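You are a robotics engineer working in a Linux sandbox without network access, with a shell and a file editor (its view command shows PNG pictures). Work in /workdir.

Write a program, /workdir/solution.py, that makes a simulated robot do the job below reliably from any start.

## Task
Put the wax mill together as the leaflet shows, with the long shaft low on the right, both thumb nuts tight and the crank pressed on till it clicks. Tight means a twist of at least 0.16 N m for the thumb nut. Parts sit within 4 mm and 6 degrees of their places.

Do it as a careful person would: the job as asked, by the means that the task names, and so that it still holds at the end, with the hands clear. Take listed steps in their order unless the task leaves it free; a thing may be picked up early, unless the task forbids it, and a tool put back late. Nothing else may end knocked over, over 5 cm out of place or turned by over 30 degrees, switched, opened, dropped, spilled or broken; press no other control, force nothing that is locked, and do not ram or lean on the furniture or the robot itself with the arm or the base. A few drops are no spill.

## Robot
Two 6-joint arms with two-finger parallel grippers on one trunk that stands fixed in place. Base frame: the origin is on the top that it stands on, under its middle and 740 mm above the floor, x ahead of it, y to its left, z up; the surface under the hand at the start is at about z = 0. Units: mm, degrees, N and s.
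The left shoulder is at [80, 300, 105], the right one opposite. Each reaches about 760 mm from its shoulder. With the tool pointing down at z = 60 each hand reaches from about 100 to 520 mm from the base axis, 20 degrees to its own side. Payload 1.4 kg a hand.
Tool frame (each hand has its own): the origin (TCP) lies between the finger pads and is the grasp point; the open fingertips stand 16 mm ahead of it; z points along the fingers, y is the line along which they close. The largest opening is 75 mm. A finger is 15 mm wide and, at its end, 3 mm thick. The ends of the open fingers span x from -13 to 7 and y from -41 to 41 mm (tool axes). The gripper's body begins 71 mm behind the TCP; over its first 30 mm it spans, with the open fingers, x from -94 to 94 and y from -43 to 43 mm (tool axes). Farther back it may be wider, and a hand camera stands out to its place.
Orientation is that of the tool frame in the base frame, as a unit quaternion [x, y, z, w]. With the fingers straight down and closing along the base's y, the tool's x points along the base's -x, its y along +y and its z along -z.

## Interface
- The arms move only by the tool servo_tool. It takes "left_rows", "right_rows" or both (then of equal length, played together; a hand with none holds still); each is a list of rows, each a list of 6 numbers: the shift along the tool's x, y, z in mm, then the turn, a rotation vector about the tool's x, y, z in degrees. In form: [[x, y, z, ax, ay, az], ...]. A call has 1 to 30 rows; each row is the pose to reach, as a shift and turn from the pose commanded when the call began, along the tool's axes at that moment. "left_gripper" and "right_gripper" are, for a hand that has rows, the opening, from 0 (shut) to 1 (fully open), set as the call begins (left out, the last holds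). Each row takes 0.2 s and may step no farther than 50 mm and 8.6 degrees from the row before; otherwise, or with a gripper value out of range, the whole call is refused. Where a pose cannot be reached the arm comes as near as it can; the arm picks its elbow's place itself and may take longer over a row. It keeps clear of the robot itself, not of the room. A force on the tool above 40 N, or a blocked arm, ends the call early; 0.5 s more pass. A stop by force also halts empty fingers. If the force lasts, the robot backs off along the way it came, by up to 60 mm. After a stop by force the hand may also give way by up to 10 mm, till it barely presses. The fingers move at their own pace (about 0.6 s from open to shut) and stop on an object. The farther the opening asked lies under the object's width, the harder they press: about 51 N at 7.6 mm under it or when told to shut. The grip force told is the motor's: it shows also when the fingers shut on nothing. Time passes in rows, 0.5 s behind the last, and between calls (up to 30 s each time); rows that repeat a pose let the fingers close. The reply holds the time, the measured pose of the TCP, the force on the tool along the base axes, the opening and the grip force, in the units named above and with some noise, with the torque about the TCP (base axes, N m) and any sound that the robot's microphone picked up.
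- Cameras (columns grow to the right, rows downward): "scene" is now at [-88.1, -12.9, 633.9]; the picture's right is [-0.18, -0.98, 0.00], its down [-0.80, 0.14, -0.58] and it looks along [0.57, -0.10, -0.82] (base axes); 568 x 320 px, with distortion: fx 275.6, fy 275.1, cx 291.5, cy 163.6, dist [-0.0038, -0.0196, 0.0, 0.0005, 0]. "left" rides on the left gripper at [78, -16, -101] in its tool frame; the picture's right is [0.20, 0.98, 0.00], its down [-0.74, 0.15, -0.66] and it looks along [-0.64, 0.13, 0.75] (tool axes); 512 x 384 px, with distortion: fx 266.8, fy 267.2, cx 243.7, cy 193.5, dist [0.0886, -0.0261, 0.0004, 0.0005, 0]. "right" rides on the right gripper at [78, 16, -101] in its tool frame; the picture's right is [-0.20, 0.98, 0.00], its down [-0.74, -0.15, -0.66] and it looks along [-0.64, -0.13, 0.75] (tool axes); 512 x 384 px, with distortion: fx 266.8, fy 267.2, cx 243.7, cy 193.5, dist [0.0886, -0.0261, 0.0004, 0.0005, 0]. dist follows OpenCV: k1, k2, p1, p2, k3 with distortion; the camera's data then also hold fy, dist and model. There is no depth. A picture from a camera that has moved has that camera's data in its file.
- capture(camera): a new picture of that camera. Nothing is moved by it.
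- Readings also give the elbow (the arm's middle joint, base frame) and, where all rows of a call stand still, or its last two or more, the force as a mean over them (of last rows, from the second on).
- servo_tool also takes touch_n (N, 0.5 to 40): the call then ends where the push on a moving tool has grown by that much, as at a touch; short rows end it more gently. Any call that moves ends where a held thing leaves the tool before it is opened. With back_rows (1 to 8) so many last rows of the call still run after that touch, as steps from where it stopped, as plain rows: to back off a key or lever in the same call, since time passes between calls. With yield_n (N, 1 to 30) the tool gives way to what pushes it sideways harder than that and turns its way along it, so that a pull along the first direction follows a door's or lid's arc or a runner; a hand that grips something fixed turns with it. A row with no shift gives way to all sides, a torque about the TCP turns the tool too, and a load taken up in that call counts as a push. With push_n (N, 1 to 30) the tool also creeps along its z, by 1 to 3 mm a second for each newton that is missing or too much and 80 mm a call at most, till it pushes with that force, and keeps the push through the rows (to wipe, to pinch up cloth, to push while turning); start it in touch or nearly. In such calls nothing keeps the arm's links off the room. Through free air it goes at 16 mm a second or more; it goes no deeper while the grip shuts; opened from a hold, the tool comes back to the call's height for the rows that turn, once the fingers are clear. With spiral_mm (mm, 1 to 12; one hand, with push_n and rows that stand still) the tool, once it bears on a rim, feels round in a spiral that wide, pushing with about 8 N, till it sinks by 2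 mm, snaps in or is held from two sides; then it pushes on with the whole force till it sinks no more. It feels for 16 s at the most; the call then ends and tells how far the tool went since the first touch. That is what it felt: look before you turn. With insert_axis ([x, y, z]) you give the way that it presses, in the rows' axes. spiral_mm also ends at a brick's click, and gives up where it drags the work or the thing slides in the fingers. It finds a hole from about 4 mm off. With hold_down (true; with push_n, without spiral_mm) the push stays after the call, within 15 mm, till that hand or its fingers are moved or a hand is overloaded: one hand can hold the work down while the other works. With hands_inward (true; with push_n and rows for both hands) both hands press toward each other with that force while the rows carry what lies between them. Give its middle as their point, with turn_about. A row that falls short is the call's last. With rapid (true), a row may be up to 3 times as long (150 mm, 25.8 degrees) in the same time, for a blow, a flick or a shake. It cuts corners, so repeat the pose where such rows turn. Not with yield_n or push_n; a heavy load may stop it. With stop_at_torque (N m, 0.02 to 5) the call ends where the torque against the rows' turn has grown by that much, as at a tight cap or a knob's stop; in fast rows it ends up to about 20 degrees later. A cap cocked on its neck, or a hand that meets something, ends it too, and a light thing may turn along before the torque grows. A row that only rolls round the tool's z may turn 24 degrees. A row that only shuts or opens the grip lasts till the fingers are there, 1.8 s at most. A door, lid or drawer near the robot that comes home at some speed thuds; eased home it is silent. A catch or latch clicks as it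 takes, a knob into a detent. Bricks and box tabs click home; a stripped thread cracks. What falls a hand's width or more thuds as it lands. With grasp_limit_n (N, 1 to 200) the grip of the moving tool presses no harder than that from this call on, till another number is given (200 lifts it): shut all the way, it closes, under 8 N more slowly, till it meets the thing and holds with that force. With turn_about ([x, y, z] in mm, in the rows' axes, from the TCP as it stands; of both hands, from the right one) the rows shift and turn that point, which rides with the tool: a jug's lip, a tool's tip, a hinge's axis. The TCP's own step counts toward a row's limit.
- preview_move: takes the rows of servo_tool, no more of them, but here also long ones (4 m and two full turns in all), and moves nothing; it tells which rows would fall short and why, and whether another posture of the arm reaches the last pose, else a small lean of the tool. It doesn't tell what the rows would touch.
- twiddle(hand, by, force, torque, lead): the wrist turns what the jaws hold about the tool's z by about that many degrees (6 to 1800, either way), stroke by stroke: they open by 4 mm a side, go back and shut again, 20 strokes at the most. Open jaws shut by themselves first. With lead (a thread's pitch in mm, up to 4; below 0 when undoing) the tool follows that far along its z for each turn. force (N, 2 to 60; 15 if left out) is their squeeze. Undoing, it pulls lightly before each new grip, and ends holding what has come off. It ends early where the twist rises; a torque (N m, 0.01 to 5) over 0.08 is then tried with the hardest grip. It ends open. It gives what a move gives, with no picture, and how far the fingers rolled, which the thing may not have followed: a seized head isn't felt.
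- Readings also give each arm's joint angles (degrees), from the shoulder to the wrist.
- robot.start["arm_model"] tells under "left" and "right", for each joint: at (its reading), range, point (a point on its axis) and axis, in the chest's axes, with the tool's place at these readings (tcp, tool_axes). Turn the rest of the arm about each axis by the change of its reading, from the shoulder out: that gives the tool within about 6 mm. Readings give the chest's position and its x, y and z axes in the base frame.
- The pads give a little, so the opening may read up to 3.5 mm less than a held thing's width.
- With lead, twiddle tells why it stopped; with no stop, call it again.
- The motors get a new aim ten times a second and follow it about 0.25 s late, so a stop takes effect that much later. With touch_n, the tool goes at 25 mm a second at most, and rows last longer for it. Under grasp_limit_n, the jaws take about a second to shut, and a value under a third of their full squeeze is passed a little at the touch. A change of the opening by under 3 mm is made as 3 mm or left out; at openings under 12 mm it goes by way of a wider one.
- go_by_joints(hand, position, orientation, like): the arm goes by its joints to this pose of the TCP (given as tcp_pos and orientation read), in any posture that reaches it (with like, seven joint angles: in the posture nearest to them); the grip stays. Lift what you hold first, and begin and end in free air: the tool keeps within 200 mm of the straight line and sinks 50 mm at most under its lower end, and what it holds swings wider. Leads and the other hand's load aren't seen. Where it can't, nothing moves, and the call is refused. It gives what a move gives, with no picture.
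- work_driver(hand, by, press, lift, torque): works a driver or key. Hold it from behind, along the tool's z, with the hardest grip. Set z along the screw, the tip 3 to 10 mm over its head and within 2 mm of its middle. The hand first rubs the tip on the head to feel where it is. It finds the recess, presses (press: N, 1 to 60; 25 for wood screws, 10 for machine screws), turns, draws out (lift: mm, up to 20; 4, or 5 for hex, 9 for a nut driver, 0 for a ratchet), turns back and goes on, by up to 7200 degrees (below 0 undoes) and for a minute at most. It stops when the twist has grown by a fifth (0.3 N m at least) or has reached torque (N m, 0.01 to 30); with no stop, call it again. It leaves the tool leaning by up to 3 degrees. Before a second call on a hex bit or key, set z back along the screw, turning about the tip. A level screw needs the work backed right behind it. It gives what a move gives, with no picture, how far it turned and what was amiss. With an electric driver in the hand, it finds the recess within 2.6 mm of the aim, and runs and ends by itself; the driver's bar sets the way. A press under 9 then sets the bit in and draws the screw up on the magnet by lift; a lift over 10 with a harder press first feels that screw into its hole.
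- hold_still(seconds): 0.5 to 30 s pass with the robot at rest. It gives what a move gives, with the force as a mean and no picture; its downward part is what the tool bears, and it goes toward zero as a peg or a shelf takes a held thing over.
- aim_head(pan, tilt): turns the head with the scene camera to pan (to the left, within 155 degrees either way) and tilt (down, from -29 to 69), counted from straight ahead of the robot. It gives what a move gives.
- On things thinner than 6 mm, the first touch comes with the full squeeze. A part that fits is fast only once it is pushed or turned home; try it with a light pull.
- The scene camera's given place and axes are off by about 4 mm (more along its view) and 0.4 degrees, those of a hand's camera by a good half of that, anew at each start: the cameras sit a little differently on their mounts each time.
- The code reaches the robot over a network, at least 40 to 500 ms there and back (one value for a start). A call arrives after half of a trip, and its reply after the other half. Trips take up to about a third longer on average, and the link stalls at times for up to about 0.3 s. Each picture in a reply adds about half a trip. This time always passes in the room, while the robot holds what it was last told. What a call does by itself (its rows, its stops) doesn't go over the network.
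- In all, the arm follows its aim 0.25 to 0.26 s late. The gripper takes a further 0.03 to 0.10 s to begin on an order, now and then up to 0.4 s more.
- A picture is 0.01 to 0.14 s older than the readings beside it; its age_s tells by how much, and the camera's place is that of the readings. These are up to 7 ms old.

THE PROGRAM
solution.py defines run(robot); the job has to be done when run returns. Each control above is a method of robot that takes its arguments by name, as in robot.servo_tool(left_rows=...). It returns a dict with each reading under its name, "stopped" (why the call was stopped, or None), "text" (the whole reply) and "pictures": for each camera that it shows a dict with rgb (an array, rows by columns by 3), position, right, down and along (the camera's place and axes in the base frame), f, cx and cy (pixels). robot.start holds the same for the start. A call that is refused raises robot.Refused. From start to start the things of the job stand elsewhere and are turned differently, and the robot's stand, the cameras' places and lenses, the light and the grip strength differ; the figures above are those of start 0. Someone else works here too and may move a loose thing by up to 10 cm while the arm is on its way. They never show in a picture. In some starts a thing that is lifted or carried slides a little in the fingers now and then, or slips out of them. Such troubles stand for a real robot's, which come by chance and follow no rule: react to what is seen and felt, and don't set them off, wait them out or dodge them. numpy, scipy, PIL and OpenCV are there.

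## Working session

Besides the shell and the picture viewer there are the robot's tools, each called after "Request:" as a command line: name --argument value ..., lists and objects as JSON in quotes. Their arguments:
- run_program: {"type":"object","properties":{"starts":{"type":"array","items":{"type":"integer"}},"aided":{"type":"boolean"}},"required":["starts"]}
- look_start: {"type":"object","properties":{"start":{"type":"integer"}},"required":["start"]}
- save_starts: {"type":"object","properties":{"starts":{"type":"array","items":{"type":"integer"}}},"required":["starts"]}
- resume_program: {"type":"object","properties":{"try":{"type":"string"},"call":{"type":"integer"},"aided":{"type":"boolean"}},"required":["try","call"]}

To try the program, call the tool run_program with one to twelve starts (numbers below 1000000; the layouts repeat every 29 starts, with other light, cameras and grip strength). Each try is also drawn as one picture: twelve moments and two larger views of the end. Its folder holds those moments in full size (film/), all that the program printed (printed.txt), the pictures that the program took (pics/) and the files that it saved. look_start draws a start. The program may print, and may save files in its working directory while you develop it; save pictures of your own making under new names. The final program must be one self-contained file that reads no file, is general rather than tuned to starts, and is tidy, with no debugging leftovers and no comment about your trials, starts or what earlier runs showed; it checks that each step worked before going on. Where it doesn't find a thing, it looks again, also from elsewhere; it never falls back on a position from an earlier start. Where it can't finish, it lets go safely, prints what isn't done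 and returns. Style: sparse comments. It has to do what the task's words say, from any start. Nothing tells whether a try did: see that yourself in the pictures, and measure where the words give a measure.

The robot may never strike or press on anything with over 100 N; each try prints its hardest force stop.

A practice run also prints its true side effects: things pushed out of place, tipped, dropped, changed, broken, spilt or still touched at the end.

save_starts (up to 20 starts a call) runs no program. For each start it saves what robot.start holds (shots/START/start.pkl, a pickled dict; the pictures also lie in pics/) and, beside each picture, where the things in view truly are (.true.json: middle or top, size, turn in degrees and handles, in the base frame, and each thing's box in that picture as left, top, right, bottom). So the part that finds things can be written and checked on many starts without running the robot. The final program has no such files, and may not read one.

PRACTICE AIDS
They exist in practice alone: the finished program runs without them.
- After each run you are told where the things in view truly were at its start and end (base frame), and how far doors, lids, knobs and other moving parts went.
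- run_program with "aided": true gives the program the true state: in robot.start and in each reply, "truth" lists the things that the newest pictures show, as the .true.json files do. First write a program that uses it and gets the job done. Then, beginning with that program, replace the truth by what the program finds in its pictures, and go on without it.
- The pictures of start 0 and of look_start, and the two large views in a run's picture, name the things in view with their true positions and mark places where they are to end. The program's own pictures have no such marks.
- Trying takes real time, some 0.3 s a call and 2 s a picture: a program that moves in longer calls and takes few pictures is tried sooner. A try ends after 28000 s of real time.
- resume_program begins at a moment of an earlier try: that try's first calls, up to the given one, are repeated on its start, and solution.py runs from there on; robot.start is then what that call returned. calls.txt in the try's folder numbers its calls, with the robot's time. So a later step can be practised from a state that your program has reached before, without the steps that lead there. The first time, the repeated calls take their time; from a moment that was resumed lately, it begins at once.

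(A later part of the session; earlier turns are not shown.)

```bash
cd /workdir; cat src/a_*.py src/b_*.py src/c_*.py
```

```text
"""Assembles the wax mill with two arms, guided by model edges fitted to the camera pictures."""
import contextlib
import dataclasses
import functools
import itertools

import cv2
import numpy as np
from scipy import ndimage
from scipy.spatial import ConvexHull
from scipy.spatial.transform import Rotation

HANDS = ("left", "right")
EX, EY, EZ = np.eye(3)
inv, norm = np.linalg.inv, np.linalg.norm


# ---------------------------------------------------------------- geometry

def skew(v):
    return np.array([[0, -v[2], v[1]], [v[2], 0, -v[0]], [-v[1], v[0], 0.0]])


def rot(v):
    """Rotation matrix of a rotation vector in degrees."""
    v = np.radians(v)
    a = np.sqrt(v @ v)
    if a < 1e-12:
        return np.eye(3)
    k = skew(v / a)
    return np.eye(3) + np.sin(a) * k + (1 - np.cos(a)) * k @ k


def rotvec(R):
    return np.degrees(cv2.Rodrigues(np.ascontiguousarray(R[:3, :3]))[0].ravel())


def pose(p=(0, 0, 0), R=None):
    T = np.eye(4)
    T[:3, 3] = p
    if R is not None:
        T[:3, :3] = R
    return T


def flat(x, y, z=0.0, yaw=0.0):
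    return pose((x, y, z), rot(EZ * yaw))


def twist(d):
    return pose(d[:3], rot(np.asarray(d[3:], float)))


def untwist(T):
    return np.r_[T[:3, 3], rotvec(T)]


def apply(T, X):
    return np.asarray(X, float) @ T[:3, :3].T + T[:3, 3]


def shifted(T, v):
    return pose(v) @ T


def turned(T, v, about):
    R = rot(np.asarray(v, float))
    return pose(about - R @ about, R) @ T


def adjoint(T):
    """Carries a small motion (mm, degrees) given in frame T over to T's parent."""
    R = T[:3, :3]
    return np.block([[R, skew(T[:3, 3]) @ R * np.pi / 180], [np.zeros((3, 3)), R]])


def spread(sigmas, T=np.eye(4)):
    A = adjoint(T)
    return A @ np.diag(np.square(sigmas, dtype=float)) @ A.T


def planar(T, shift, turn):
    """The doubt, in its own axes, of a pose that can only slide and turn on the table."""
    return spread([shift, shift, 0.1, 0.1, 0.1, turn], pose(R=T[:3, :3].T))


def yaw_of(T):
    return np.degrees(np.arctan2(T[1, 0], T[0, 0]))


def wrap(a, period=360.0):
    return (a + period / 2) % period - period / 2


def tool_axes(yaw, pitch, roll=0.0):
    """Fingers down, leaning by pitch toward the heading yaw, the camera trailing."""
    return rot(EZ * yaw) @ rot(EX * roll) @ rot(-EY * pitch) @ np.diag([-1.0, 1, -1])


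def between(A, B, t):
    return pose(A[:3, 3] + t * (B[:3, 3] - A[:3, 3]), rot(t * rotvec(B @ inv(A))) @ A[:3, :3])
from a_geom import *


# ---------------------------------------------------------------- shapes

def box(x, y, z):
    return np.array(list(itertools.product(x, y, z)), float)


def prism(outline, span, axis):
    """An outline in the two other axes, drawn out along one axis."""
    return np.array([np.insert(np.array(p, float), axis, s) for s in span for p in outline])


def lathe(profile, axis, at=(0, 0, 0), n=24):
    """Rings (radius, place on the axis) turned about an axis."""
    a = np.arange(n) * 2 * np.pi / n
    return np.vstack([prism(np.c_[r * np.cos(a), r * np.sin(a)], [s], axis) for r, s in profile]) + at


def mirrored(V, axis):
    return V * (1 - 2 * np.eye(3)[axis])


class Shape:
    """A union of convex pieces (material, corners), with drawn rings (material, corners, normal)."""

    def __init__(self, pieces, rings=()):
        self.pieces = pieces
        planes, first, material, group, edges, corners = [], [], [], [], [], []
        for name, V in pieces:
            hull = ConvexHull(V)
            eq = hull.equations
            same = np.abs((eq[:, None] - eq[None]) * [30, 30, 30, 1]).max(2) < 0.02
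            keep, face = np.unique(same.argmax(1), return_inverse=True)
            n0, v0 = len(planes), len(corners)
            smooth = np.arange(len(keep))
            for i, (tri, near) in enumerate(zip(hull.simplices, hull.neighbors)):
                for k, j in enumerate(near):
                    if face[i] < face[j]:
                        sharp = eq[i, :3] @ eq[j, :3] < 0.94
                        edges.append((*(np.delete(tri, k) + v0), face[i] + n0, face[j] + n0, sharp))
                        if not sharp:
                            smooth[smooth == smooth[face[j]]] = smooth[face[i]]
            first.append(n0)
            planes += list(eq[keep])
            group += list(smooth + n0)
            material += [name] * len(keep)
            corners += list(V)
        self.solid = len(planes)
        for name, V, n in rings:
            v0, f = len(corners), len(planes)
            edges += [(v0 + k, v0 + (k + 1) % len(V), f, f, 2) for k in range(len(V))]
            planes.append(np.r_[n, -np.dot(n, V[0])])
            material.append(name)
            corners += list(V)
        self.planes, self.first, self.group = np.array(planes), np.array(first), np.array(group)
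        self.material, self.edges, self.corners = np.array(material), np.array(edges, int), np.array(corners)
        self.low, self.high = self.corners.min(0), self.corners.max(0)
        self.spans = list(zip(first, first[1:] + [self.solid]))
        self.boxes = np.array([[V.min(0), V.max(0)] for _, V in pieces])

    def cast(self, origin, D):
        """Distance along each ray to the first face that it meets, and that face."""
        depth, face = np.full(len(D), np.inf), np.full(len(D), -1)
        D = np.where(np.abs(D) < 1e-9, 1e-9, D)
        for (a, b), bounds in zip(self.spans, self.boxes):
            t = (bounds - origin)[:, None] / D
            rays = np.flatnonzero(t.min(0).max(1) <= t.max(0).min(1))
            if not len(rays):
                continue
            P = self.planes[a:b]
            slope = D[rays] @ P[:, :3].T
            t = -(P[:, :3] @ origin + P[:, 3]) / np.where(slope == 0, 1e-12, slope)
            entry = np.where(slope < 0, t, -np.inf)
            t0 = entry.max(1)
            hit = (t0 < np.where(slope >= 0, t, np.inf).min(1)) & (t0 > 0) & (t0 < depth[rays])
            depth[rays[hit]], face[rays[hit]] = t0[hit], a + entry[hit].argmax(1)
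        return depth, face

    def distance(self, X, within=40.0):
        """A lower bound of each point's distance from the shape, negative inside it."""
        d = np.full(len(X), within)
        close = np.flatnonzero(((X > self.low - within) & (X < self.high + within)).all(1))
        if len(close):
            P = self.planes[:self.solid]
            faces = np.maximum.reduceat(P[:, :3] @ X[close].T + P[:, 3:], self.first)
            d[close] = np.minimum(faces.min(0), within)
        return d

    def skin(self, step):
        """Points spread over the surface."""
        X = []
        for _, V in self.pieces:
            for a, b, c in V[ConvexHull(V).simplices]:
                n = int(max(norm(b - a), norm(c - a), norm(c - b)) / step * 1.5) + 1
                X += [a + (b - a) * i / n + (c - a) * j / n for i in range(n + 1) for j in range(n + 1 - i)]
        X = np.array(X)
        X = X[np.argsort(-norm(X - X.mean(0), axis=1))]
        return X[np.unique(np.round(X / step), axis=0, return_index=True)[1]]
from b_shape import *


# ---------------------------------------------------------------- the parts, in the mill's axes (x away, y left)

CHEEK_Y, STUD_X, PIN_X = 71.0, 24.0, -67.0
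BASE_TOP, SLOT_FOOT, BRACKET_TOP, CHEEK_TOP, STUD_TOP = 12.0, 82.0, 102.0, 165.0, 187.5
SHAFT_Z, BLOCK_Z, BRIDGE_Z, NUT_Z, SHOULDER_Y, HANDLE_X = 90.0, 142.0, 172.0, 180.0, -93.5, 57.7


def ring(radius, axis, at):
    return lathe([(radius, 0)], axis, at, 16)


def make_frame():
    prong = np.vstack([box((8.35, 40), (62, 80), (SLOT_FOOT, CHEEK_TOP - 4.5)), box((11.4, 37), (65, 77), [CHEEK_TOP])])
    side = [prism([(-52, BASE_TOP), (52, BASE_TOP), (40, SLOT_FOOT), (-40, SLOT_FOOT)], (62, 80), 1),
            prong, mirrored(prong, 0),
            prism([(-40, BRACKET_TOP), (-88, BRACKET_TOP), (-88, 95), (-40, 70)], (64, 78), 1)]
    rib = prism([(29.6, BASE_TOP), (36, BASE_TOP), (36, 19.5), (34, 19.5)], (-40, 40), 1)
    base = np.vstack([box((-59.3, 59.3), (-99.3, 99.3), (1.2, 10.3)), box((-57.8, 57.8), (-97.8, 97.8), (0, 11.8))])
    pieces = [("green", V) for V in [base, rib, mirrored(rib, 0), *side, *(mirrored(V, 1) for V in side)]]
    for s in (1, -1):
        pieces += [("steel", lathe([(3.8, CHEEK_TOP), (3.8, STUD_TOP)], 2, (s * STUD_X, s * CHEEK_Y, 0))),
                   ("steel", lathe([(3, BRACKET_TOP), (3, 113), (1.2, 117)], 2, (PIN_X, s * CHEEK_Y, 0)))]
    return Shape(pieces)


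def make_cradle():
    wall = [box((-70, 70), (63.6, 77.6), (3, 22))]
    wall += [box(x, (63.6, 77.6), (22, 36)) for x in ((-70, -54), (-36, 36), (54, 70))]
    return Shape([("wood", V) for V in [box((-69, 69), (-83.4, 83.4), (0, 3)), *wall, *(mirrored(V, 1) for V in wall)]])


def make_roller(long):
    pieces = [[(21.3, -56), (22, -55.3), (22, 55.3), (21.3, 56)], [(13, 56), (13, 59)], [(13, -56), (13, -59)],
              [(8, 59), (8, 81)], [(8, -59), (8, -81 - 12.5 * long)]]
    if long:
        pieces.append([(6, -93.5), (6, -106.5), (4.2, -109.5)])
    return Shape([("steel", lathe(p, 1)) for p in pieces])


def make_trough():
    side, end = box((26, 28.8), (-57.7, 57.7), (0, 46)), box((-26, 26), (54.9, 57.7), (0, 46))
    floor = box((-26, 26), (-54.9, 54.9), (0, 4))
    return Shape([("copper", V) for V in (side, mirrored(side, 0), end, mirrored(end, 1), floor)])


def make_block():
    flange = box((-12.75, 12.75), (9.65, 13.3), (6.1, 29.7))
    core = np.vstack([box((-8.1, 8.1), (-9.65, 9.65), (2.8, 29.7)), box((-5.7, 5.7), (-9.65, 9.65), [0])])
    return Shape([("brass", V) for V in (flange, mirrored(flange, 1), core)])


def make_bridge():
    grip = np.vstack([box((-6.5, 6.5), (-29, 29), (7.8, 25.5)), box((-4.3, 4.3), (-26.8, 26.8), [27.7])])
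    return Shape([("red", box((-34.8, 34.8), (-85.8, 85.8), (0, 7.8))), ("red", grip)],
                 [("red", ring(4.7, 2, (s * STUD_X, s * CHEEK_Y, 7.8)), EZ) for s in (1, -1)])


def make_board():
    return Shape([("brown", box((-23.85, 23.85), (-83.9, 83.9), (0, 11.7)))],
                 [("brown", ring(3.4, 2, (0, s * CHEEK_Y, 11.7)), EZ) for s in (1, -1)])


def make_nut():
    return Shape([("iron", lathe([(15, 5), (15, 17)], 2)), ("iron", lathe([(8.6, 0), (8.6, 5)], 2))],
                 [("iron", ring(4.2, 2, (0, 0, 17)), EZ)])


def make_crank():
    """Its origin is the mouth of the socket; the arm lies along x."""
    grip = lathe([(9.7, -24.8), (13, -31), (13, -70), (10.1, -74.8)], 1, (HANDLE_X, 0, 0))
    return Shape([("iron", lathe([(13, -24), (13, 0)], 1)), ("iron", box((10, 65), (-24, -18), (-7.7, 7.7))),
                  ("wood", grip)], [("iron", ring(7.6, 1, (0, 0, 0)), EY)])


def make_fingers(opening):
    layers = [box((7, -3.5), (0, 2.2), [15]), box((7, -29), (1.4, 6.6), [-13]), box((7, -62), (3.2, 23), [-49]),
              box((7, -94), (3.6, 24), (-58, -69))]
    return [("finger", (np.vstack(pair) + EY * opening / 2) * [1, s, 1])
            for s in (1, -1) for pair in zip(layers, layers[1:])]


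def plain(*pieces):
    return Shape([("robot", V) for V in pieces])


def make_hand(side):
    camera = box((-11, 11), (-11, 11), (-11, 11)) @ (rot(-EZ * side * 11.5) @ rot(-EY * 41)).T + (92.5, -side * 19, -118)
    stalk = np.r_[box([-20], (-side * 2, -side * 14), (-131, -120)), box([86], (-side * 13, -side * 23), (-129, -118))]
    return plain(PALM.corners, lathe([(31, -96), (31, -195)], 2, (-44, 0, 0), 8), stalk, camera)


SHAPES = dict(frame=make_frame(), cradle=make_cradle(), trough=make_trough(), long=make_roller(True),
              short=make_roller(False), block=make_block(), bridge=make_bridge(), board=make_board(), nut=make_nut(),
              crank=make_crank(), leaflet=Shape([("paper", prism([(-96, 0), (42, 265), (96, 0)], (-210, 210), 1))]))
IN_CRADLE = dict(long=pose((-45, 0, 30)), short=pose((45, 0, 30)))
SHAPES["rack"] = Shape(SHAPES["cradle"].pieces + [(name, apply(T, V)) for kind, T in IN_CRADLE.items()
                                                  for name, V in SHAPES[kind].pieces])
FINGERS = [Shape(make_fingers(0)[:3]), Shape(make_fingers(0)[3:])]
OPEN_FINGERS = Shape([make_fingers(75)[k] for k in (0, 1, 3, 4)])
SHAPES["tips"] = OPEN_FINGERS
PALM = plain(box((-92, 7), (-41, 41), (-96, -68)))
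HAND = {hand: make_hand(side) for hand, side in zip(HANDS, (1, -1))}
LINKS = [plain(box((-36, 36), (-36, 36), (-30, 200)), box((-45, 45), (-54, 54), (190, 305))),
         plain(prism([(-35, -30), (35, -30), (33, 280), (-33, 280), (-85, 0)], (-38, 38), 1)),
         plain(box((-48, 48), (-36, 36), (0, 105)))]
ARM_FOOT = plain(box((-38, 38), (-102, 102), (0, 5)), lathe([(39, 0), (39, 60), (48, 75), (48, 140)], 2, n=12))
HEAD_POLE = plain(lathe([(58, 0), (58, 30)], 2, n=10), np.r_[box((-40, 40), (-40, 40), [30]), box((-190, -115), (-30, 30), [520])])


def fingers(opening):
    return [(FINGERS[0], pose((0, opening / 2, 0))), (FINGERS[1], pose((0, -opening / 2, 0)))]


# The sides that a part may lie on, as its axis that then points up, the proper one first.
SIDES = dict(block=(EZ, EX, EY, -EZ), nut=(EZ, EX, -EZ), trough=(EZ, EY, EX, -EZ), crank=(EZ, -EZ))
ROUND = dict(long=EY, short=EY, nut=EZ)


def lowest(kind, T):
    return apply(T, SHAPES[kind].corners)[:, 2].min()


def lying(kind, up=EZ):
    """The pose of a part that lies with one axis up and its middle over the origin."""
    shape = SHAPES[kind]
    T = pose(R=rot(90 * (np.cross(up, EZ) if up[2] == 0 else EX * (1 - up[2]))))
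    return shifted(T, -np.r_[apply(T, (shape.low + shape.high) / 2)[:2], lowest(kind, T)])


def on_table(kind, T):
    """The nearest pose in which a part rests on the table."""
    up, axis = T[2, :3], ROUND.get(kind, np.zeros(3))
    side = up * (1 - axis) if axis.any() and abs(up @ axis) < 0.7 else up * (np.abs(up) == np.abs(up).max())
    for _ in range(3):
        T = turned(T, np.degrees(np.cross(T[:3, :3] @ side / norm(side), EZ)), T[:3, 3])
    return shifted(T, -EZ * lowest(kind, T))
```

```bash
cd /workdir; cat src/d_*.py src/e_*.py
```

```text
from c_parts import *


# ---------------------------------------------------------------- pictures

# Bounds of log(red / green), log(blue / green) and log brightness, each against the table top's.
COLOURS = dict(green=[(-3, -0.15), (-0.7, 0.45), (-3.5, 0.4)],
               copper=[(0.35, 3), (-3, -0.3), (-3.5, 0.4)],
               brass=[(0.08, 0.75), (-3, -0.38), (-3, 0.4)],
               red=[(0.55, 3), (-0.4, 0.6), (-3, 0.4)],
               brown=[(0.13, 0.6), (-0.45, 0.2), (-3, -0.6)],
               iron=[(-0.3, 0.12), (-0.1, 0.6), (-4, -0.75)],
               steel=[(-0.3, 0.08), (0.04, 0.6), (-1.2, 1)],
               wood=[(0.02, 0.45), (-0.8, -0.1), (-1.3, 0.5)])
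SOFTNESS = np.array([0.03, 0.04, 0.1], np.float32)
PALLOR = np.array([2.2, 2.2, 1], np.float32)
SURE_COLOURS = ("green", "copper", "brass", "red", "brown", "iron")


def likeness(tint, material):
    low, high = np.array(COLOURS[material], np.float32).T
    room = (np.minimum(tint - low, high - tint) / SOFTNESS).min(-1)
    return 0.5 + 0.5 * np.tanh(room / 2)


class View:
    """One picture with its lens; poses given to it are in the camera's frame."""

    def __init__(self, picture):
        self.rgb = np.asarray(picture["rgb"], np.float32)
        self.size = np.array(self.rgb.shape[1::-1])
        self.f = np.array([picture["f"], picture.get("fy", picture["f"])])
        self.centre = np.array([picture["cx"], picture["cy"]])
        self.dist = np.array(picture.get("dist", np.zeros(5)), float)
        axes = np.c_[picture["right"], picture["down"], picture["along"]]
        self.pose = pose(picture["position"], Rotation.from_matrix(axes).as_matrix())
        self.tone = cv2.GaussianBlur(np.sqrt(self.rgb + 6) * 16, (0, 0), 0.6)
        mix = np.array([[1, -1, 0], [0, -1, 1], [1 / 3, 1 / 3, 1 / 3]], np.float32)
        self.tint = cv2.transform(np.log(cv2.GaussianBlur(self.rgb, (0, 0), 0.7) + 3), mix)

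    def project(self, X):
        xy = X[..., :2] / np.maximum(X[..., 2:], 1.0)
        r = np.minimum((xy ** 2).sum(-1, keepdims=True), 2.2)
        k1, k2, p1, p2, k3 = self.dist
        cross = 2 * xy[..., :1] * xy[..., 1:]
        xy = xy * (1 + r * (k1 + r * (k2 + r * k3))) + cross * [p1, p2] + (r + 2 * xy ** 2) * [p2, p1]
        return xy * self.f + self.centre

    def rays(self, uv):
        K = np.array([[self.f[0], 0, self.centre[0]], [0, self.f[1], self.centre[1]], [0, 0, 1]])
        xy = cv2.undistortPoints(np.asarray(uv, float).reshape(-1, 1, 2), K, self.dist)[:, 0]
        return np.c_[xy, np.ones(len(xy))]

    def inside(self, uv, margin=0):
        return ((uv >= margin) & (uv <= self.size - 1 - margin)).all(-1)

    def may_show(self, shape, T):
        X = apply(T, box(*zip(shape.low, shape.high)))
        slack = X[:, 2:] * (self.size / 2 + 40) / self.f
        return not ((X[:, :2] > slack).all(0) | (X[:, :2] < -slack).all(0)).any() and X[:, 2].max() > 0

    def mask(self, bodies, materials=()):
        """Zero where none of the bodies is; else one, or the number of the listed material."""
        M = np.zeros(self.rgb.shape[:2], np.uint8)
        for shape, T in bodies:
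            X = apply(T, shape.corners)
            uv, first = np.int32(np.round(np.clip(self.project(X), -2000, 2000) * 8)), 0
            for name, V in shape.pieces:
                own = slice(first, first + len(V))
                first += len(V)
                if X[own, 2].min() > 5 and (name in materials or not materials):
                    value = materials.index(name) + 1 if materials else 1
                    cv2.fillConvexPoly(M, cv2.convexHull(uv[own]), value, shift=3)
        return M

    @staticmethod
    def cast(bodies, D):
        """Depth, surface number, material and plane of what each ray meets first."""
        depth, surface = np.full(len(D), np.inf), np.full(len(D), -1)
        material, plane = np.full(len(D), "", "U8"), np.zeros((len(D), 4))
        for k, (shape, T) in enumerate(bodies):
            t, face = shape.cast(inv(T)[:3, 3], D @ T[:3, :3])
            hit = t < depth
            face = face[hit]
            depth[hit], surface[hit] = t[hit], shape.group[face] + 1000 * k
            material[hit], plane[hit] = shape.material[face], shape.planes[face] @ inv(T)
        return depth, surface, material, plane

    def outline(self, shape, T, others=(), step=4.0, skip=()):
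        """Points on the shape's visible edges, with the materials on both sides of each."""
        i, j, f, g, sharp = shape.edges.T
        front = shape.planes @ inv(T)[:, 3] > 0
        C = apply(T, shape.corners)
        use = (front[f] != front[g]) | (front[f] & (sharp > 0))
        use = np.flatnonzero(use & (np.minimum(C[i, 2], C[j, 2]) > 10) & ~np.isin(shape.material[f], skip))
        length = np.minimum(norm(self.project(C[i[use]]) - self.project(C[j[use]]), axis=1), 600)
        count = np.diff(np.r_[0, np.floor(np.cumsum(length) / step)]).astype(int)
        edge = np.repeat(use, count)
        t = np.concatenate([(np.arange(n) + 0.5) / max(n, 1) for n in count] + [[]])[:, None]
        X = C[i[edge]] * (1 - t) + C[j[edge]] * t
        uv = self.project(X)
        n = (self.project(X + 0.01 * (C[j[edge]] - C[i[edge]])) - uv)[:, ::-1] * [1, -1]
        n /= norm(n, axis=1, keepdims=True) + 1e-12
        ok = self.inside(uv, 4)
        edge, t, X, uv, n = edge[ok], t[ok], X[ok], uv[ok], n[ok]
        if not len(X):
            return None
        D = X / X[:, 2:]
        side = np.c_[n / self.f, np.zeros(len(n))]
        rays = np.vstack([D + s * side for s in (0, -0.4, 0.4, -2.2, 2.2)])
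        depth, surface, material, plane = (a.reshape(5, len(X), *a.shape[1:])
                                           for a in self.cast([(shape, T), *others], rays))
        ring = sharp[edge] == 2
        own = (surface[1:3] >= 0) & (surface[1:3] < 1000)
        crease = (plane[1, :, :3] * plane[2, :, :3]).sum(1) < 0.95
        differ = crease | (np.abs(plane[1, :, 3] - plane[2, :, 3]) > 8) | (material[1] != material[2])
        ok = (depth[0] > X[:, 2] - 0.7) & own.any(0) & (differ | ring)
        ok &= (depth[1:3].min(0) > X[:, 2] - 6) & (np.abs(depth[1:3] - X[:, 2]).min(0) < 8)
        ok &= (material[1] == material[3]) & (material[2] == material[4])
        lone = (surface[1] == surface[3]) & (surface[2] == surface[4])
        ok &= lone | (material[1] != material[2])
        if ok.sum() < 6:
            return None
        return dict(X=apply(inv(T), X[ok]), uv=uv[ok], n=n[ok], sides=material[1:3, ok], edge=edge[ok], t=t[ok],
                    weight=np.where(lone[ok], 1.0, 0.4))

    def sample(self, image, uv):
        uv = uv.astype(np.float32)
        return cv2.remap(image, uv[..., 0], uv[..., 1], cv2.INTER_LINEAR, borderMode=cv2.BORDER_REPLICATE)

    def peaks(self, e, reach, count=6):
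        """The places across each edge point that look most like that edge, and how much they do."""
        s = np.arange(-2 * reach - 5, 2 * reach + 6) / 2
        line = e["uv"][:, None] + s[:, None] * e["n"][:, None]
        along = e["n"][:, None, ::-1] * [1, -1]
        tone = sum(self.sample(self.tone, line + k * along) for k in (-1.2, 0, 1.2)) / 3
        step = tone[:, 5:-3] - tone[:, 3:-5]
        grey = step.mean(2, keepdims=True)
        S = np.sqrt(grey[..., 0] ** 2 + 2 * ((step - grey) ** 2).sum(2))
        worth = S ** 2 / (S ** 2 + 20)
        tint = self.sample(self.tint, line)
        for material in SURE_COLOURS:
            rows = np.flatnonzero((e["sides"] == material).any(0))
            if len(rows):
                p = likeness(tint[rows], material)
                pale = np.maximum(p, likeness(tint[rows] * PALLOR, material))
                a, b = (e["sides"][k, rows, None] == material for k in (0, 1))
                fits = np.where(a, pale[:, :-8], 1 - 0.75 * p[:, :-8]) * np.where(b, pale[:, 8:], 1 - 0.75 * p[:, 8:])
                worth[rows] *= 0.1 + 0.9 * fits
        a, b, c = S[:, :-2], S[:, 1:-1], S[:, 2:]
        worth = np.where((b >= a) & (b > c) & self.inside(line[:, 5:-5], 1), worth[:, 1:-1], 0)
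        place = s[5:-5] + np.clip(0.25 * (a - c) / np.minimum(a - 2 * b + c, -1e-6), -0.25, 0.25)
        best = np.argsort(-worth * (1 + 0.002 * b), 1)[:, :count]
        return np.take_along_axis(place, best, 1), np.take_along_axis(worth, best, 1)

    def slopes(self, e, T):
        """Pixels that each edge point moves across its edge for a small motion of the shape."""
        X = apply(T, e["X"])
        g = np.stack([((self.project(X + 0.01 * a) - self.project(X)) * e["n"]).sum(1) for a in T[:3, :3].T], 1) * 100
        return np.c_[g, np.cross(e["X"], g) * np.pi / 180]

    def fit(self, shape, T, cov, others=()):
        """Moves a shape, whose pose is known within cov, onto its edges.

        Returns the motion, its covariance, the share of the edges that was met and their length in pixels."""
        firm, d, doubt = inv(cov), np.zeros(6), cov
        extent = np.ptp(np.clip(self.project(apply(T, shape.corners)), 0, self.size), axis=0).sum()
        step = float(np.clip(extent / 70, 1.5, 6))
        for turn in range(4):
            now = T @ twist(d)
            e = self.outline(shape, now, others, step)
            if e is None:
                return np.zeros(6), cov, 0.0, 0.0
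            J = self.slopes(e, now)
            sigma = np.sqrt(((J @ doubt) * J).sum(1)).max()
            reach = int(np.clip(2.6 * sigma + 3, 4, 60))
            place, worth = self.peaks(e, reach, min(reach // 2 + 2, 9))
            weight = e["weight"] * min(step / 4, 40 / e["weight"].sum())
            moves = np.zeros((1, 6))
            if sigma > 1.5:
                moves = np.random.default_rng(turn).multivariate_normal(np.zeros(6), doubt * 1.3, 3000)
                moves[:300] *= 0.3
                s = np.arange(-reach, reach + 1)
                blur = np.clip(sigma / 5, 1.2, 3.5)
                table = (worth[..., None] * np.exp(-0.5 * ((s - place[..., None]) / blur) ** 2)).max(1)
                index = np.clip(np.rint(moves @ J.T).astype(int) + reach, 0, 2 * reach)
                score = table[np.arange(len(J)), index] @ weight - 0.2 * (((d + moves) @ firm) * (d + moves)).sum(1)
                moves = moves[np.argsort(-score)[:24]]
            for width in np.geomspace(np.clip(sigma / 3, 1.2, 4), 0.7, 9):
                miss = place - (moves @ J.T)[..., None]
                near = worth * np.exp(-0.5 * (miss / width) ** 2)
                share = near / (near.sum(2, keepdims=True) + 0.2) * (weight / width ** 2)[:, None]
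                H = (J.T * share.sum(2)[:, None]) @ J + firm
                pull = (share * miss).sum(2) @ J - (d + moves) @ firm
                moves = moves + np.linalg.solve(H, pull[..., None])[..., 0]
            met = (worth * np.exp(-0.5 * (place - (moves @ J.T)[..., None]) ** 2 / 1.2)).max(2)
            best = np.argmax(met @ weight - 0.2 * (((d + moves) @ firm) * (d + moves)).sum(1))
            d = untwist(twist(d) @ twist(moves[best]))
            doubt = 2 * inv(H[best]) + 0.01 * cov
            if turn and np.abs(J @ moves[best]).max() < 1:
                break
        return d, inv(H[best]), met[best] @ weight / weight.sum(), len(J) * step
from d_vision import *


# ---------------------------------------------------------------- arm geometry

UPPER_ARM, FOREARM, ELBOW_BEND, WRIST_LINK = 264.0, 252.3, 13.76, 74.1
SHOULDER = np.array([20.0, 105.0])
TCP_OFFSET = np.array([44.2, 0, 166.2])
JOINT_LOW, JOINT_HIGH = np.array([[-146, -88, 2, -88, -88, -118], [146, 118, 175, 88, 88, 118]])


def spins(axis, angles):
    """Poses turned about one of the axes by each of the angles."""
    a = np.radians(angles)
    i, j = (axis + 1) % 3, (axis + 2) % 3
    T = np.tile(np.eye(4), np.shape(a) + (1, 1))
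    T[..., i, i] = T[..., j, j] = np.cos(a)
    T[..., j, i], T[..., i, j] = np.sin(a), -np.sin(a)
    return T


def forward(base, q):
    """The poses of upper arm, forearm, wrist and tool."""
    tilt = np.cumsum(q[..., 1:4], -1) - [0, ELBOW_BEND, 0]
    links = spins(2, q[..., :1]) @ spins(1, tilt)
    tool = links[..., 2, :, :] @ spins(0, q[..., 4]) @ spins(2, q[..., 5])
    pan = np.radians(q[..., 0])
    at = np.stack([base[0] + SHOULDER[0] * np.cos(pan), base[1] + SHOULDER[0] * np.sin(pan), SHOULDER[1] + 0 * pan], -1)
    for k, length in enumerate((UPPER_ARM, FOREARM, WRIST_LINK)):
        links[..., k, :3, 3] = at
        at = at + length * links[..., k, :3, 2]
    tool[..., :3, 3] = at + tool[..., :3, :3] @ TCP_OFFSET
    return tool, links


def backward(base, T):
    """Joint angles of tool poses, and the room in degrees that is left to the nearest limit."""
    x, y, z = np.moveaxis(T[..., :3, 3] - T[..., :3, :3] @ TCP_OFFSET - [*base, 0], -1, 0)
    pan = np.arctan2(y, x)
    c, s = np.cos(pan)[..., None], np.sin(pan)[..., None]
    out, across = c * T[..., 0, :3] + s * T[..., 1, :3], c * T[..., 1, :3] - s * T[..., 0, :3]
    tilt = np.arctan2(out[..., 2], T[..., 2, 2]) % (2 * np.pi)
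    radius = np.hypot(x, y)
    r, z = radius - WRIST_LINK * np.sin(tilt) - SHOULDER[0], z - WRIST_LINK * np.cos(tilt) - SHOULDER[1]
    cosine = (r * r + z * z - UPPER_ARM ** 2 - FOREARM ** 2) / (2 * UPPER_ARM * FOREARM)
    bend = np.arccos(np.clip(cosine, -1, 1))
    lift = np.arctan2(r, z) - np.arctan2(FOREARM * np.sin(bend), UPPER_ARM + FOREARM * np.cos(bend))
    q = np.degrees(np.stack([pan, lift, bend, tilt - lift - bend, -np.arcsin(np.clip(across[..., 2], -1, 1)),
                             np.arctan2(across[..., 0], across[..., 1])], -1))
    q += np.array([0, 0, ELBOW_BEND, -ELBOW_BEND, 0, 0])
    room = np.minimum(q - JOINT_LOW, JOINT_HIGH - q).min(-1)
    unusual = np.minimum(np.minimum(np.degrees(bend) - 20, (radius - 60) / 3), 76 - np.abs(q[..., 4]))
    return q, np.minimum(room, unusual)
```

```bash
cd /workdir; cat src/f_*.py src/g_*.py
```

```text
from e_arm import *


# ---------------------------------------------------------------- what is known of arms and things

# Errors of an arm: six joint offsets, the give of three joints, what is left at the tool, the camera's mount.
OFFSETS, GIVE, REST, MOUNT = slice(0, 6), slice(6, 9), slice(9, 15), slice(15, 21)
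REST_SIGMA = np.array([1.2, 1.2, 1.2, 0.3, 0.3, 0.3])
ARM_SIGMA = np.r_[[1.6] * 6, [0.12] * 3, REST_SIGMA, [2.0] * 3, [0.3] * 3]
HEAD_SIGMA = np.r_[[0] * 15, 3, 3, 6, [0.4] * 3]
MASS = dict(long=0.3, short=0.3, trough=0.1, bridge=0.1, board=0.05, crank=0.1)


class Thing:
    """Its pose is in the base frame or, while it is held, in that tool's frame."""

    def __init__(self, kind, T):
        self.kind, self.shape, self.T = kind, SHAPES[kind], T
        self.hand = self.grasp = self.plan = None
        self.placed = self.fitted = False


class Arm:
    def __init__(self, hand, start):
        self.hand, self.side = hand, 1 if hand == "left" else -1
        self.base = (np.array(start["arm_model"][hand]["point"][0]) + start["chest position"])[:2]
        self.errors, self.load, self.way_out = np.zeros(21), None, []
        self.errors[GIVE] = 0.12
        self.parked = np.array([15.0 * self.side, -30, 90, 70, 0, 0])
        self.take_readings(start)
        self.aim = self.read
        self.mount = inv(self.read) @ View(start["pictures"][hand]).pose

    def take_readings(self, reply):
        R = Rotation.from_quat(reply[self.hand + "_orientation"]).as_matrix()
        self.read, self.opening = pose(reply[self.hand + "_tcp_pos"], R), reply[self.hand + "_opening"]
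        self.force, self.torque = (np.array(reply[self.hand + k]) for k in ("_force", "_wrist_torque"))
        self.squeeze = reply[self.hand + "_gripper_force"]

    def offsets(self, q, errors):
        """True less read joint angles; the pitch joints give under the weight that they carry."""
        tool, links = forward(self.base, q)
        out = np.array([*rot(EZ * q[0])[:2, 0], 0])
        r = np.r_[links[:, :3, 3] @ out, apply(tool, [(-44.2, 0, -166.2), (-44, 0, -100), (0, 0, 0)]) @ out]
        at = np.r_[(r[:3] + r[1:4]) / 2, r[3:]]
        mass = np.array([1.2, 1.0, 0.4, 0.4, 0.7, MASS.get(self.load.kind, 0) if self.load else 0])
        torque = [mass[k:] @ (at[k:] - r[k]) * 9.81e-3 for k in range(3)]
        return errors[OFFSETS] + np.r_[0, errors[GIVE] * torque, 0, 0]

    def true(self, read=None, errors=None):
        errors = self.errors if errors is None else errors
        q = backward(self.base, self.read if read is None else read)[0]
        return forward(self.base, q + self.offsets(q, errors))[0] @ twist(errors[REST])

    def as_read(self, T):
        q = backward(self.base, T @ inv(twist(self.errors[REST])))[0]
        return forward(self.base, q - self.offsets(q - self.offsets(q, self.errors), self.errors))[0]

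    def camera(self, given, errors):
        return self.true(given @ inv(self.mount), errors) @ self.mount @ twist(errors[MOUNT])

    def joints(self):
        return backward(self.base, self.true())[0]

    def bodies(self, q=None):
        tool, links = forward(self.base, self.joints() if q is None else q)
        hand = [(HAND[self.hand], tool)] + [(shape, tool @ T) for shape, T in fingers(self.opening)]
        return hand + list(zip(LINKS, links))


class Head:
    hand = "scene"

    def __init__(self):
        self.errors = np.zeros(21)

    @staticmethod
    def camera(given, errors):
        return given @ twist(errors[MOUNT])


class World:
    """A Kalman filter over the errors of arms and cameras and the poses of the things."""

    def __init__(self, start):
        self.arms, self.head = [Arm(hand, start) for hand in HANDS], Head()
        self.things, self.slots, self.cov, self.white = [], {}, np.zeros((0, 0)), {}
        self.last_seen, self.fallen = {}, set()
        for arm in self.arms:
            self.assume(arm, np.diag(ARM_SIGMA ** 2))
        self.assume(self.head, np.diag(HEAD_SIGMA ** 2))
        self.fixtures = [(ARM_FOOT, flat(*arm.base)) for arm in self.arms] + [(HEAD_POLE, np.eye(4))]

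    def assume(self, key, cov):
        if key not in self.slots:
            self.slots[key] = np.arange(len(cov)) + len(self.cov)
            self.cov = np.pad(self.cov, (0, len(cov)))
        i = self.slots[key]
        self.cov[i] = self.cov[:, i] = 0
        self.cov[np.ix_(i, i)] = cov

    def loosen(self, key, cov, part=slice(None)):
        i = self.slots[key][part]
        self.cov[np.ix_(i, i)] += cov

    def travelled(self, arm, way):
        keep, i = np.exp(-way / 200), self.slots[arm][REST]
        arm.errors[REST] *= keep
        self.cov[i] *= keep
        self.cov[:, i] *= keep
        self.loosen(arm, np.diag(REST_SIGMA ** 2) * (1 - keep ** 2), REST)

    def lay(self, thing, T, shift, turn):
        """Takes the thing to lie on the table, within so many mm and degrees."""
        thing.T, thing.hand = T, None
        self.assume(thing, planar(T, shift, turn))
        if thing not in self.things:
            self.things.append(thing)

    def attach(self, thing, T, sigmas):
        """Takes the thing to sit in the mill, so that it shares the doubt of the frame's pose."""
        thing.T, thing.hand = T, None
        self.assume(thing, spread(sigmas))
        i, j, A = self.slots[thing], self.slots[self.frame], adjoint(inv(T) @ self.frame.T)
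        self.cov[i] += A @ self.cov[j]
        self.cov[:, i] += self.cov[:, j] @ A.T

    def forget(self, thing):
        self.things.remove(thing)
        self.last_seen[thing.kind] = self.place(thing)[:3, 3]
        if thing.hand:
            thing.hand.load = None
            self.fallen.add(thing.kind)

    def of_kind(self, *kinds):
        return [t for t in self.things if t.kind in kinds]

    @property
    def frame(self):
        return self.of_kind("frame")[0]

    @staticmethod
    def place(thing):
        return thing.T if thing.hand is None else thing.hand.true() @ thing.T

    def shot(self, eye, picture):
        """A picture, with its colours set against the table's."""
        view = View(picture)
        view.eye = eye
        uv = np.stack(np.meshgrid(*(np.arange(3, n, 6) for n in view.size)), -1).reshape(-1, 2)
        X = self.table_points(view, uv)
        bare = (X[:, 0] > -100) & (X[:, 0] < 700) & (np.abs(X[:, 1]) < 600)
        bare &= view.mask(self.in_view(view))[uv[:, 1], uv[:, 0]] == 0
        tint = view.tint[uv[bare, 1], uv[bare, 0]]
        if len(tint) > 400:
            self.white[eye] = np.median(tint[tint[:, 2] > np.percentile(tint[:, 2], 30)], 0)
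        view.tint -= self.white.get(eye, 0)
        return view

    @staticmethod
    def table_points(view, uv, height=0.0):
        C = view.eye.camera(view.pose, view.eye.errors)
        D = view.rays(uv) @ C[:3, :3].T
        return C[:3, 3] + D * (height - C[2, 3]) / np.minimum(D[:, 2:], -1e-3)

    def seen_from(self, view, thing, errors):
        eye = view.eye
        if thing.hand is eye:
            return inv(eye.mount @ twist(errors[MOUNT])) @ thing.T
        return inv(eye.camera(view.pose, errors)) @ self.place(thing)

    def in_view(self, view, but=None):
        """Everything that may hide something, in the camera's frame."""
        eye = view.eye
        bodies = [(t.shape, self.seen_from(view, t, eye.errors)) for t in self.things if t is not but]
        C = inv(eye.camera(view.pose, eye.errors))
        robot = self.fixtures + [body for arm in self.arms if arm is not eye for body in arm.bodies()]
        bodies += [(shape, C @ T) for shape, T in robot]
        if eye is not self.head:
            C = inv(eye.mount @ twist(eye.errors[MOUNT]))
            bodies += [(shape, C @ T) for shape, T in fingers(eye.opening) + [(PALM, np.eye(4))]]
        return [(shape, T) for shape, T in bodies if view.may_show(shape, T)]

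    def match(self, view, thing, others=None):
        """Fits a thing to a picture without taking the result over."""
        eye = view.eye
        T = self.seen_from(view, thing, eye.errors)
        G = np.zeros((6, len(self.cov)))
        for k, i in enumerate(self.slots[eye]):
            if self.cov[i, i] > 0:
                G[:, i] = untwist(inv(T) @ self.seen_from(view, thing, eye.errors + 0.02 * np.eye(21)[k])) * 50
        G[:, self.slots[thing]] = np.eye(6)
        before = G @ self.cov @ G.T + np.diag([0.2, 0.2, 0.2, 0.05, 0.05, 0.05]) ** 2
        others = self.in_view(view, thing) if others is None else others
        d, after, share, length = view.fit(thing.shape, T, before, others)
        return dict(G=G, before=before, after=after, d=d, share=share, length=length)

    def accept(self, m):
        gain = self.cov @ m["G"].T @ inv(m["before"])
        self.cov -= gain @ (m["before"] - m["after"]) @ gain.T
        change = gain @ m["d"]
        for key, i in self.slots.items():
            if isinstance(key, Thing):
                key.T = key.T @ twist(change[i])
            else:
                key.errors += change[i]

    def observe(self, view, thing, least=0.45):
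        """Takes over what the picture shows of a thing; tells whether it was there."""
        m = self.match(view, thing)
        if m["share"] > least:
            self.accept(m)
        return m["share"] > least
from f_world import *


# ---------------------------------------------------------------- moving the arms

class Trouble(Exception):
    """A step did not go as it should."""


@functools.cache
def skin(shape, step):
    return shape.skin(step)


def hand_points(arm, opening, fine=True):
    """Points on the hand, each with the room that it needs: in fine work more, the farther it is from the tips."""
    X = [apply(T, skin(shape, 6 if fine else 18)) for shape, T in fingers(opening)]
    X = np.vstack(X + [skin(HAND[arm.hand], 10 if fine else 24)])
    return X, 1 + fine * np.clip((15 - X[:, 2]) / 45, 0, 2)


def clearance(arm, q, points, bodies, within=25.0):
    """How many times the room that hand and forearm need is free, for each posture."""
    tool, links = forward(arm.base, q)
    parts = [(tool, points[0]), (links[:, 1], skin(LINKS[1], 35)), (links[:, 2], skin(LINKS[2], 30))]
    X = np.concatenate([P @ T[:, :3, :3].swapaxes(1, 2) + T[:, None, :3, 3] for T, P in parts], 1)
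    d = np.minimum(X[..., 2], within)
    for shape, T in bodies:
        corners = apply(T, shape.corners)
        near = ((X > corners.min(0) - within) & (X < corners.max(0) + within)).all(-1)
        if near.any():
            d[near] = np.minimum(d[near], shape.distance(apply(inv(T), X[near]), within))
    n = len(points[0])
    own = (X[:, :n:4] - links[:, None, 0, :3, 3]) @ links[:, 0, :3, :3]
    own = LINKS[0].distance(own.reshape(-1, 3), within + 10).reshape(len(q), -1).min(1) - 10
    return np.minimum((d[:, :n] / points[1]).min(1), np.minimum(d[:, n:].min(1) - 2, own) / points[1].max())


def lines(poses, step, turn=7.0):
    """The poses after the first, joined by straight steps."""
    way = []
    for A, B in zip(poses, poses[1:]):
        n = int(max(norm(B[:3, 3] - A[:3, 3]) / step, norm(rotvec(B @ inv(A))) / turn) - 1e-6) + 1
        way += [between(A, B, k / n) for k in range(1, n + 1)]
    return way


def joint_lines(stops, step):
    return np.vstack([stops[:1]] + [np.linspace(a, b, int(norm((b - a) * JOINT_WORTH) / step) + 2)[1:]
                                    for a, b in zip(stops, stops[1:])])


JOINT_WORTH = np.array([7.0, 7, 6, 4.5, 4.5, 3.5])


class Mover(World):
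    def __init__(self, robot):
        super().__init__(robot.start)
        self.robot, self.random, self.clicks = robot, np.random.default_rng(0), 0

    def call(self, control, **arguments):
        try:
            reply = getattr(self.robot, control)(**arguments)
        except self.robot.Refused as refusal:
            raise Trouble(str(refusal))
        self.clicks += "click" in reply["text"].partition("heard")[2]
        for arm in self.arms:
            before = arm.read
            arm.take_readings(reply)
            self.travelled(arm, norm(untwist(inv(before) @ arm.read) * [1, 1, 1, 4, 4, 4]))
            if arm.load and (arm.opening < max(arm.load.grasp.width - 6, 0.4) or "left the tool" in reply["text"]):
                kind, arm.aim = arm.load.kind, arm.read
                self.forget(arm.load)
                raise Trouble(f"the {kind} slipped out of the fingers")
        return reply

    def look(self, eye):
        return self.shot(eye, self.robot.capture(camera=eye.hand)["pictures"][eye.hand])

    def other(self, arm):
        return self.arms[arm is self.arms[0]]

    def obstacles(self, arm, but=(), parked=True):
        things = [(t.shape, t.T) for t in self.things if t.hand is None and t not in but]
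        return things + self.fixtures + self.other(arm).bodies(self.other(arm).parked if parked else None)

    def play(self, arm, poses, opening=None, pressing=False, **options):
        """Runs the tool through true poses and returns the last reply.

        Unless the tool is pressing, its command counts as reached, so that the arm's droop is made up for."""
        if not pressing:
            arm.aim = arm.read
        if opening is not None:
            options[arm.hand + "_gripper"] = float(np.clip(opening / 75, 0, 1))
        aims = lines([arm.aim] + [arm.as_read(T) for T in poses], 48, 8.4)
        for k in range(0, len(aims), 30):
            rows = [untwist(inv(arm.aim) @ T).tolist() for T in aims[k:k + 30]]
            reply = self.call("servo_tool", **{arm.hand + "_rows": rows}, **options)
            arm.aim = aims[k:k + 30][-1]
            if reply["stopped"] or "out of reach" in reply["text"]:
                arm.aim = arm.read
                reply["stopped"] = reply["stopped"] or "out of reach"
                break
        return reply

    def run_free(self, arm, poses, **options):
        reply = self.play(arm, poses, **options)
        if reply["stopped"]:
            raise Trouble(f"the {arm.hand} arm was stopped: {reply['stopped']}")

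    def straight(self, arm, *stops, step=20.0, **options):
        self.run_free(arm, lines([arm.true(), *stops], step), **options)

    def settle(self, arm, T, within=0.7, tries=3):
        for _ in range(tries):
            if norm(untwist(inv(T) @ arm.true()) * [1, 1, 1, 1.3, 1.3, 1.3]) < within:
                break
            self.straight(arm, T)

    def route(self, arm, goal, opening):
        """Postures on a short, free way; what is held stays low."""
        start, bodies = arm.joints(), self.obstacles(arm, parked=False)
        X, room = hand_points(arm, opening, False)
        if arm.load:
            held = apply(arm.load.T, skin(arm.load.shape, 16))
            X, room = np.r_[X, held], np.r_[room, np.ones(len(held))]
        ends = np.array([start, goal])
        tight = clearance(arm, ends, (X, room), bodies)

        def free(q, margin):
            away = norm((q[:, None] - ends) * JOINT_WORTH, axis=2)
            return clearance(arm, q, (X, room), bodies) > np.minimum((tight - 1.5 + away / 12).min(1), margin)

        for margin, wide in ((20, 0.5), (20, 1), (14, 1.6), (8, 1.2)):
            n = 200
            size = self.random.uniform(0.1, 1, (n, 1, 1)) * wide
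            sway = self.random.normal(size=(n, 2, 6)) * [22, 16, 16, 22, 18, 22] + [0, -28, -8, 22, 0, 0]
            along = np.sort(self.random.uniform(-0.2, 1.2, (n, 2, 1)), 1).clip(0, 1)
            via = np.clip(start + along * (goal - start) + size * sway, JOINT_LOW + 4, JOINT_HIGH - 4)
            via[::2, 1] = via[::2, 0]
            via[0] = start
            stops = np.concatenate([np.tile(start, (n, 1, 1)), via, np.tile(goal, (n, 1, 1))], 1)
            tool = forward(arm.base, via)[0]
            cost = norm(np.diff(stops, axis=1) * JOINT_WORTH, axis=2).sum(1) + tool[..., 2, 3].max(1) * bool(arm.load)
            usable = backward(arm.base, tool)[1].min(1) > 2
            usable[0] = True
            for k in np.argsort(cost):
                if usable[k] and free(via[k], margin).all():
                    q = joint_lines(stops[k], 12)
                    if free(q[::5], margin).all() and free(q, margin).all():
                        return stops[k]
        raise Trouble(f"no free way for the {arm.hand} arm")

    def travel(self, arm, T, opening=None, then=()):
        goal, room = backward(arm.base, T)
        if room < 0:
            raise Trouble("a pose is out of reach")
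        q = joint_lines(self.route(arm, goal, max(arm.opening, opening or 0)), 3)
        tool = forward(arm.base, q)[0]
        turn = np.degrees(norm(np.diff(tool[:, :3, :3], axis=0), axis=(1, 2)) / np.sqrt(2))
        pace = np.max([norm(np.diff(tool[:, :3, 3], axis=0), axis=1) / (32 if arm.load else 42), turn / 7.6,
                       np.abs(np.diff(q, axis=0)).max(1) / 10], 0)
        done = np.r_[0, np.cumsum(pace + 1e-6)]
        marks = np.r_[0.35, np.linspace(1, done[-1] - 0.9, int(done[-1])), done[-1] - 0.3] if done[-1] > 3 else []
        q = np.array([np.interp([*marks, done[-1]], done, joint) for joint in q.T]).T
        self.run_free(arm, [*forward(arm.base, q)[0], *then], opening=opening)

    def withdraw(self, arm):
        """Leaves a narrow place by the way that was noted for it."""
        stops, arm.way_out = arm.way_out, []
        if stops:
            self.straight(arm, *stops, step=15)

    def park(self, arm):
        if np.abs(arm.joints() - arm.parked).max() > 6:
            self.travel(arm, forward(arm.base, arm.parked)[0])

    def go(self, arm, T, opening=None):
        """Travels to a pose once the other arm is out of the way."""
        self.park(self.other(arm))
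        self.travel(arm, T, opening)

    def grip(self, arm, opening, **options):
        return self.play(arm, [arm.true(arm.aim)], opening, pressing=True, **options)
```

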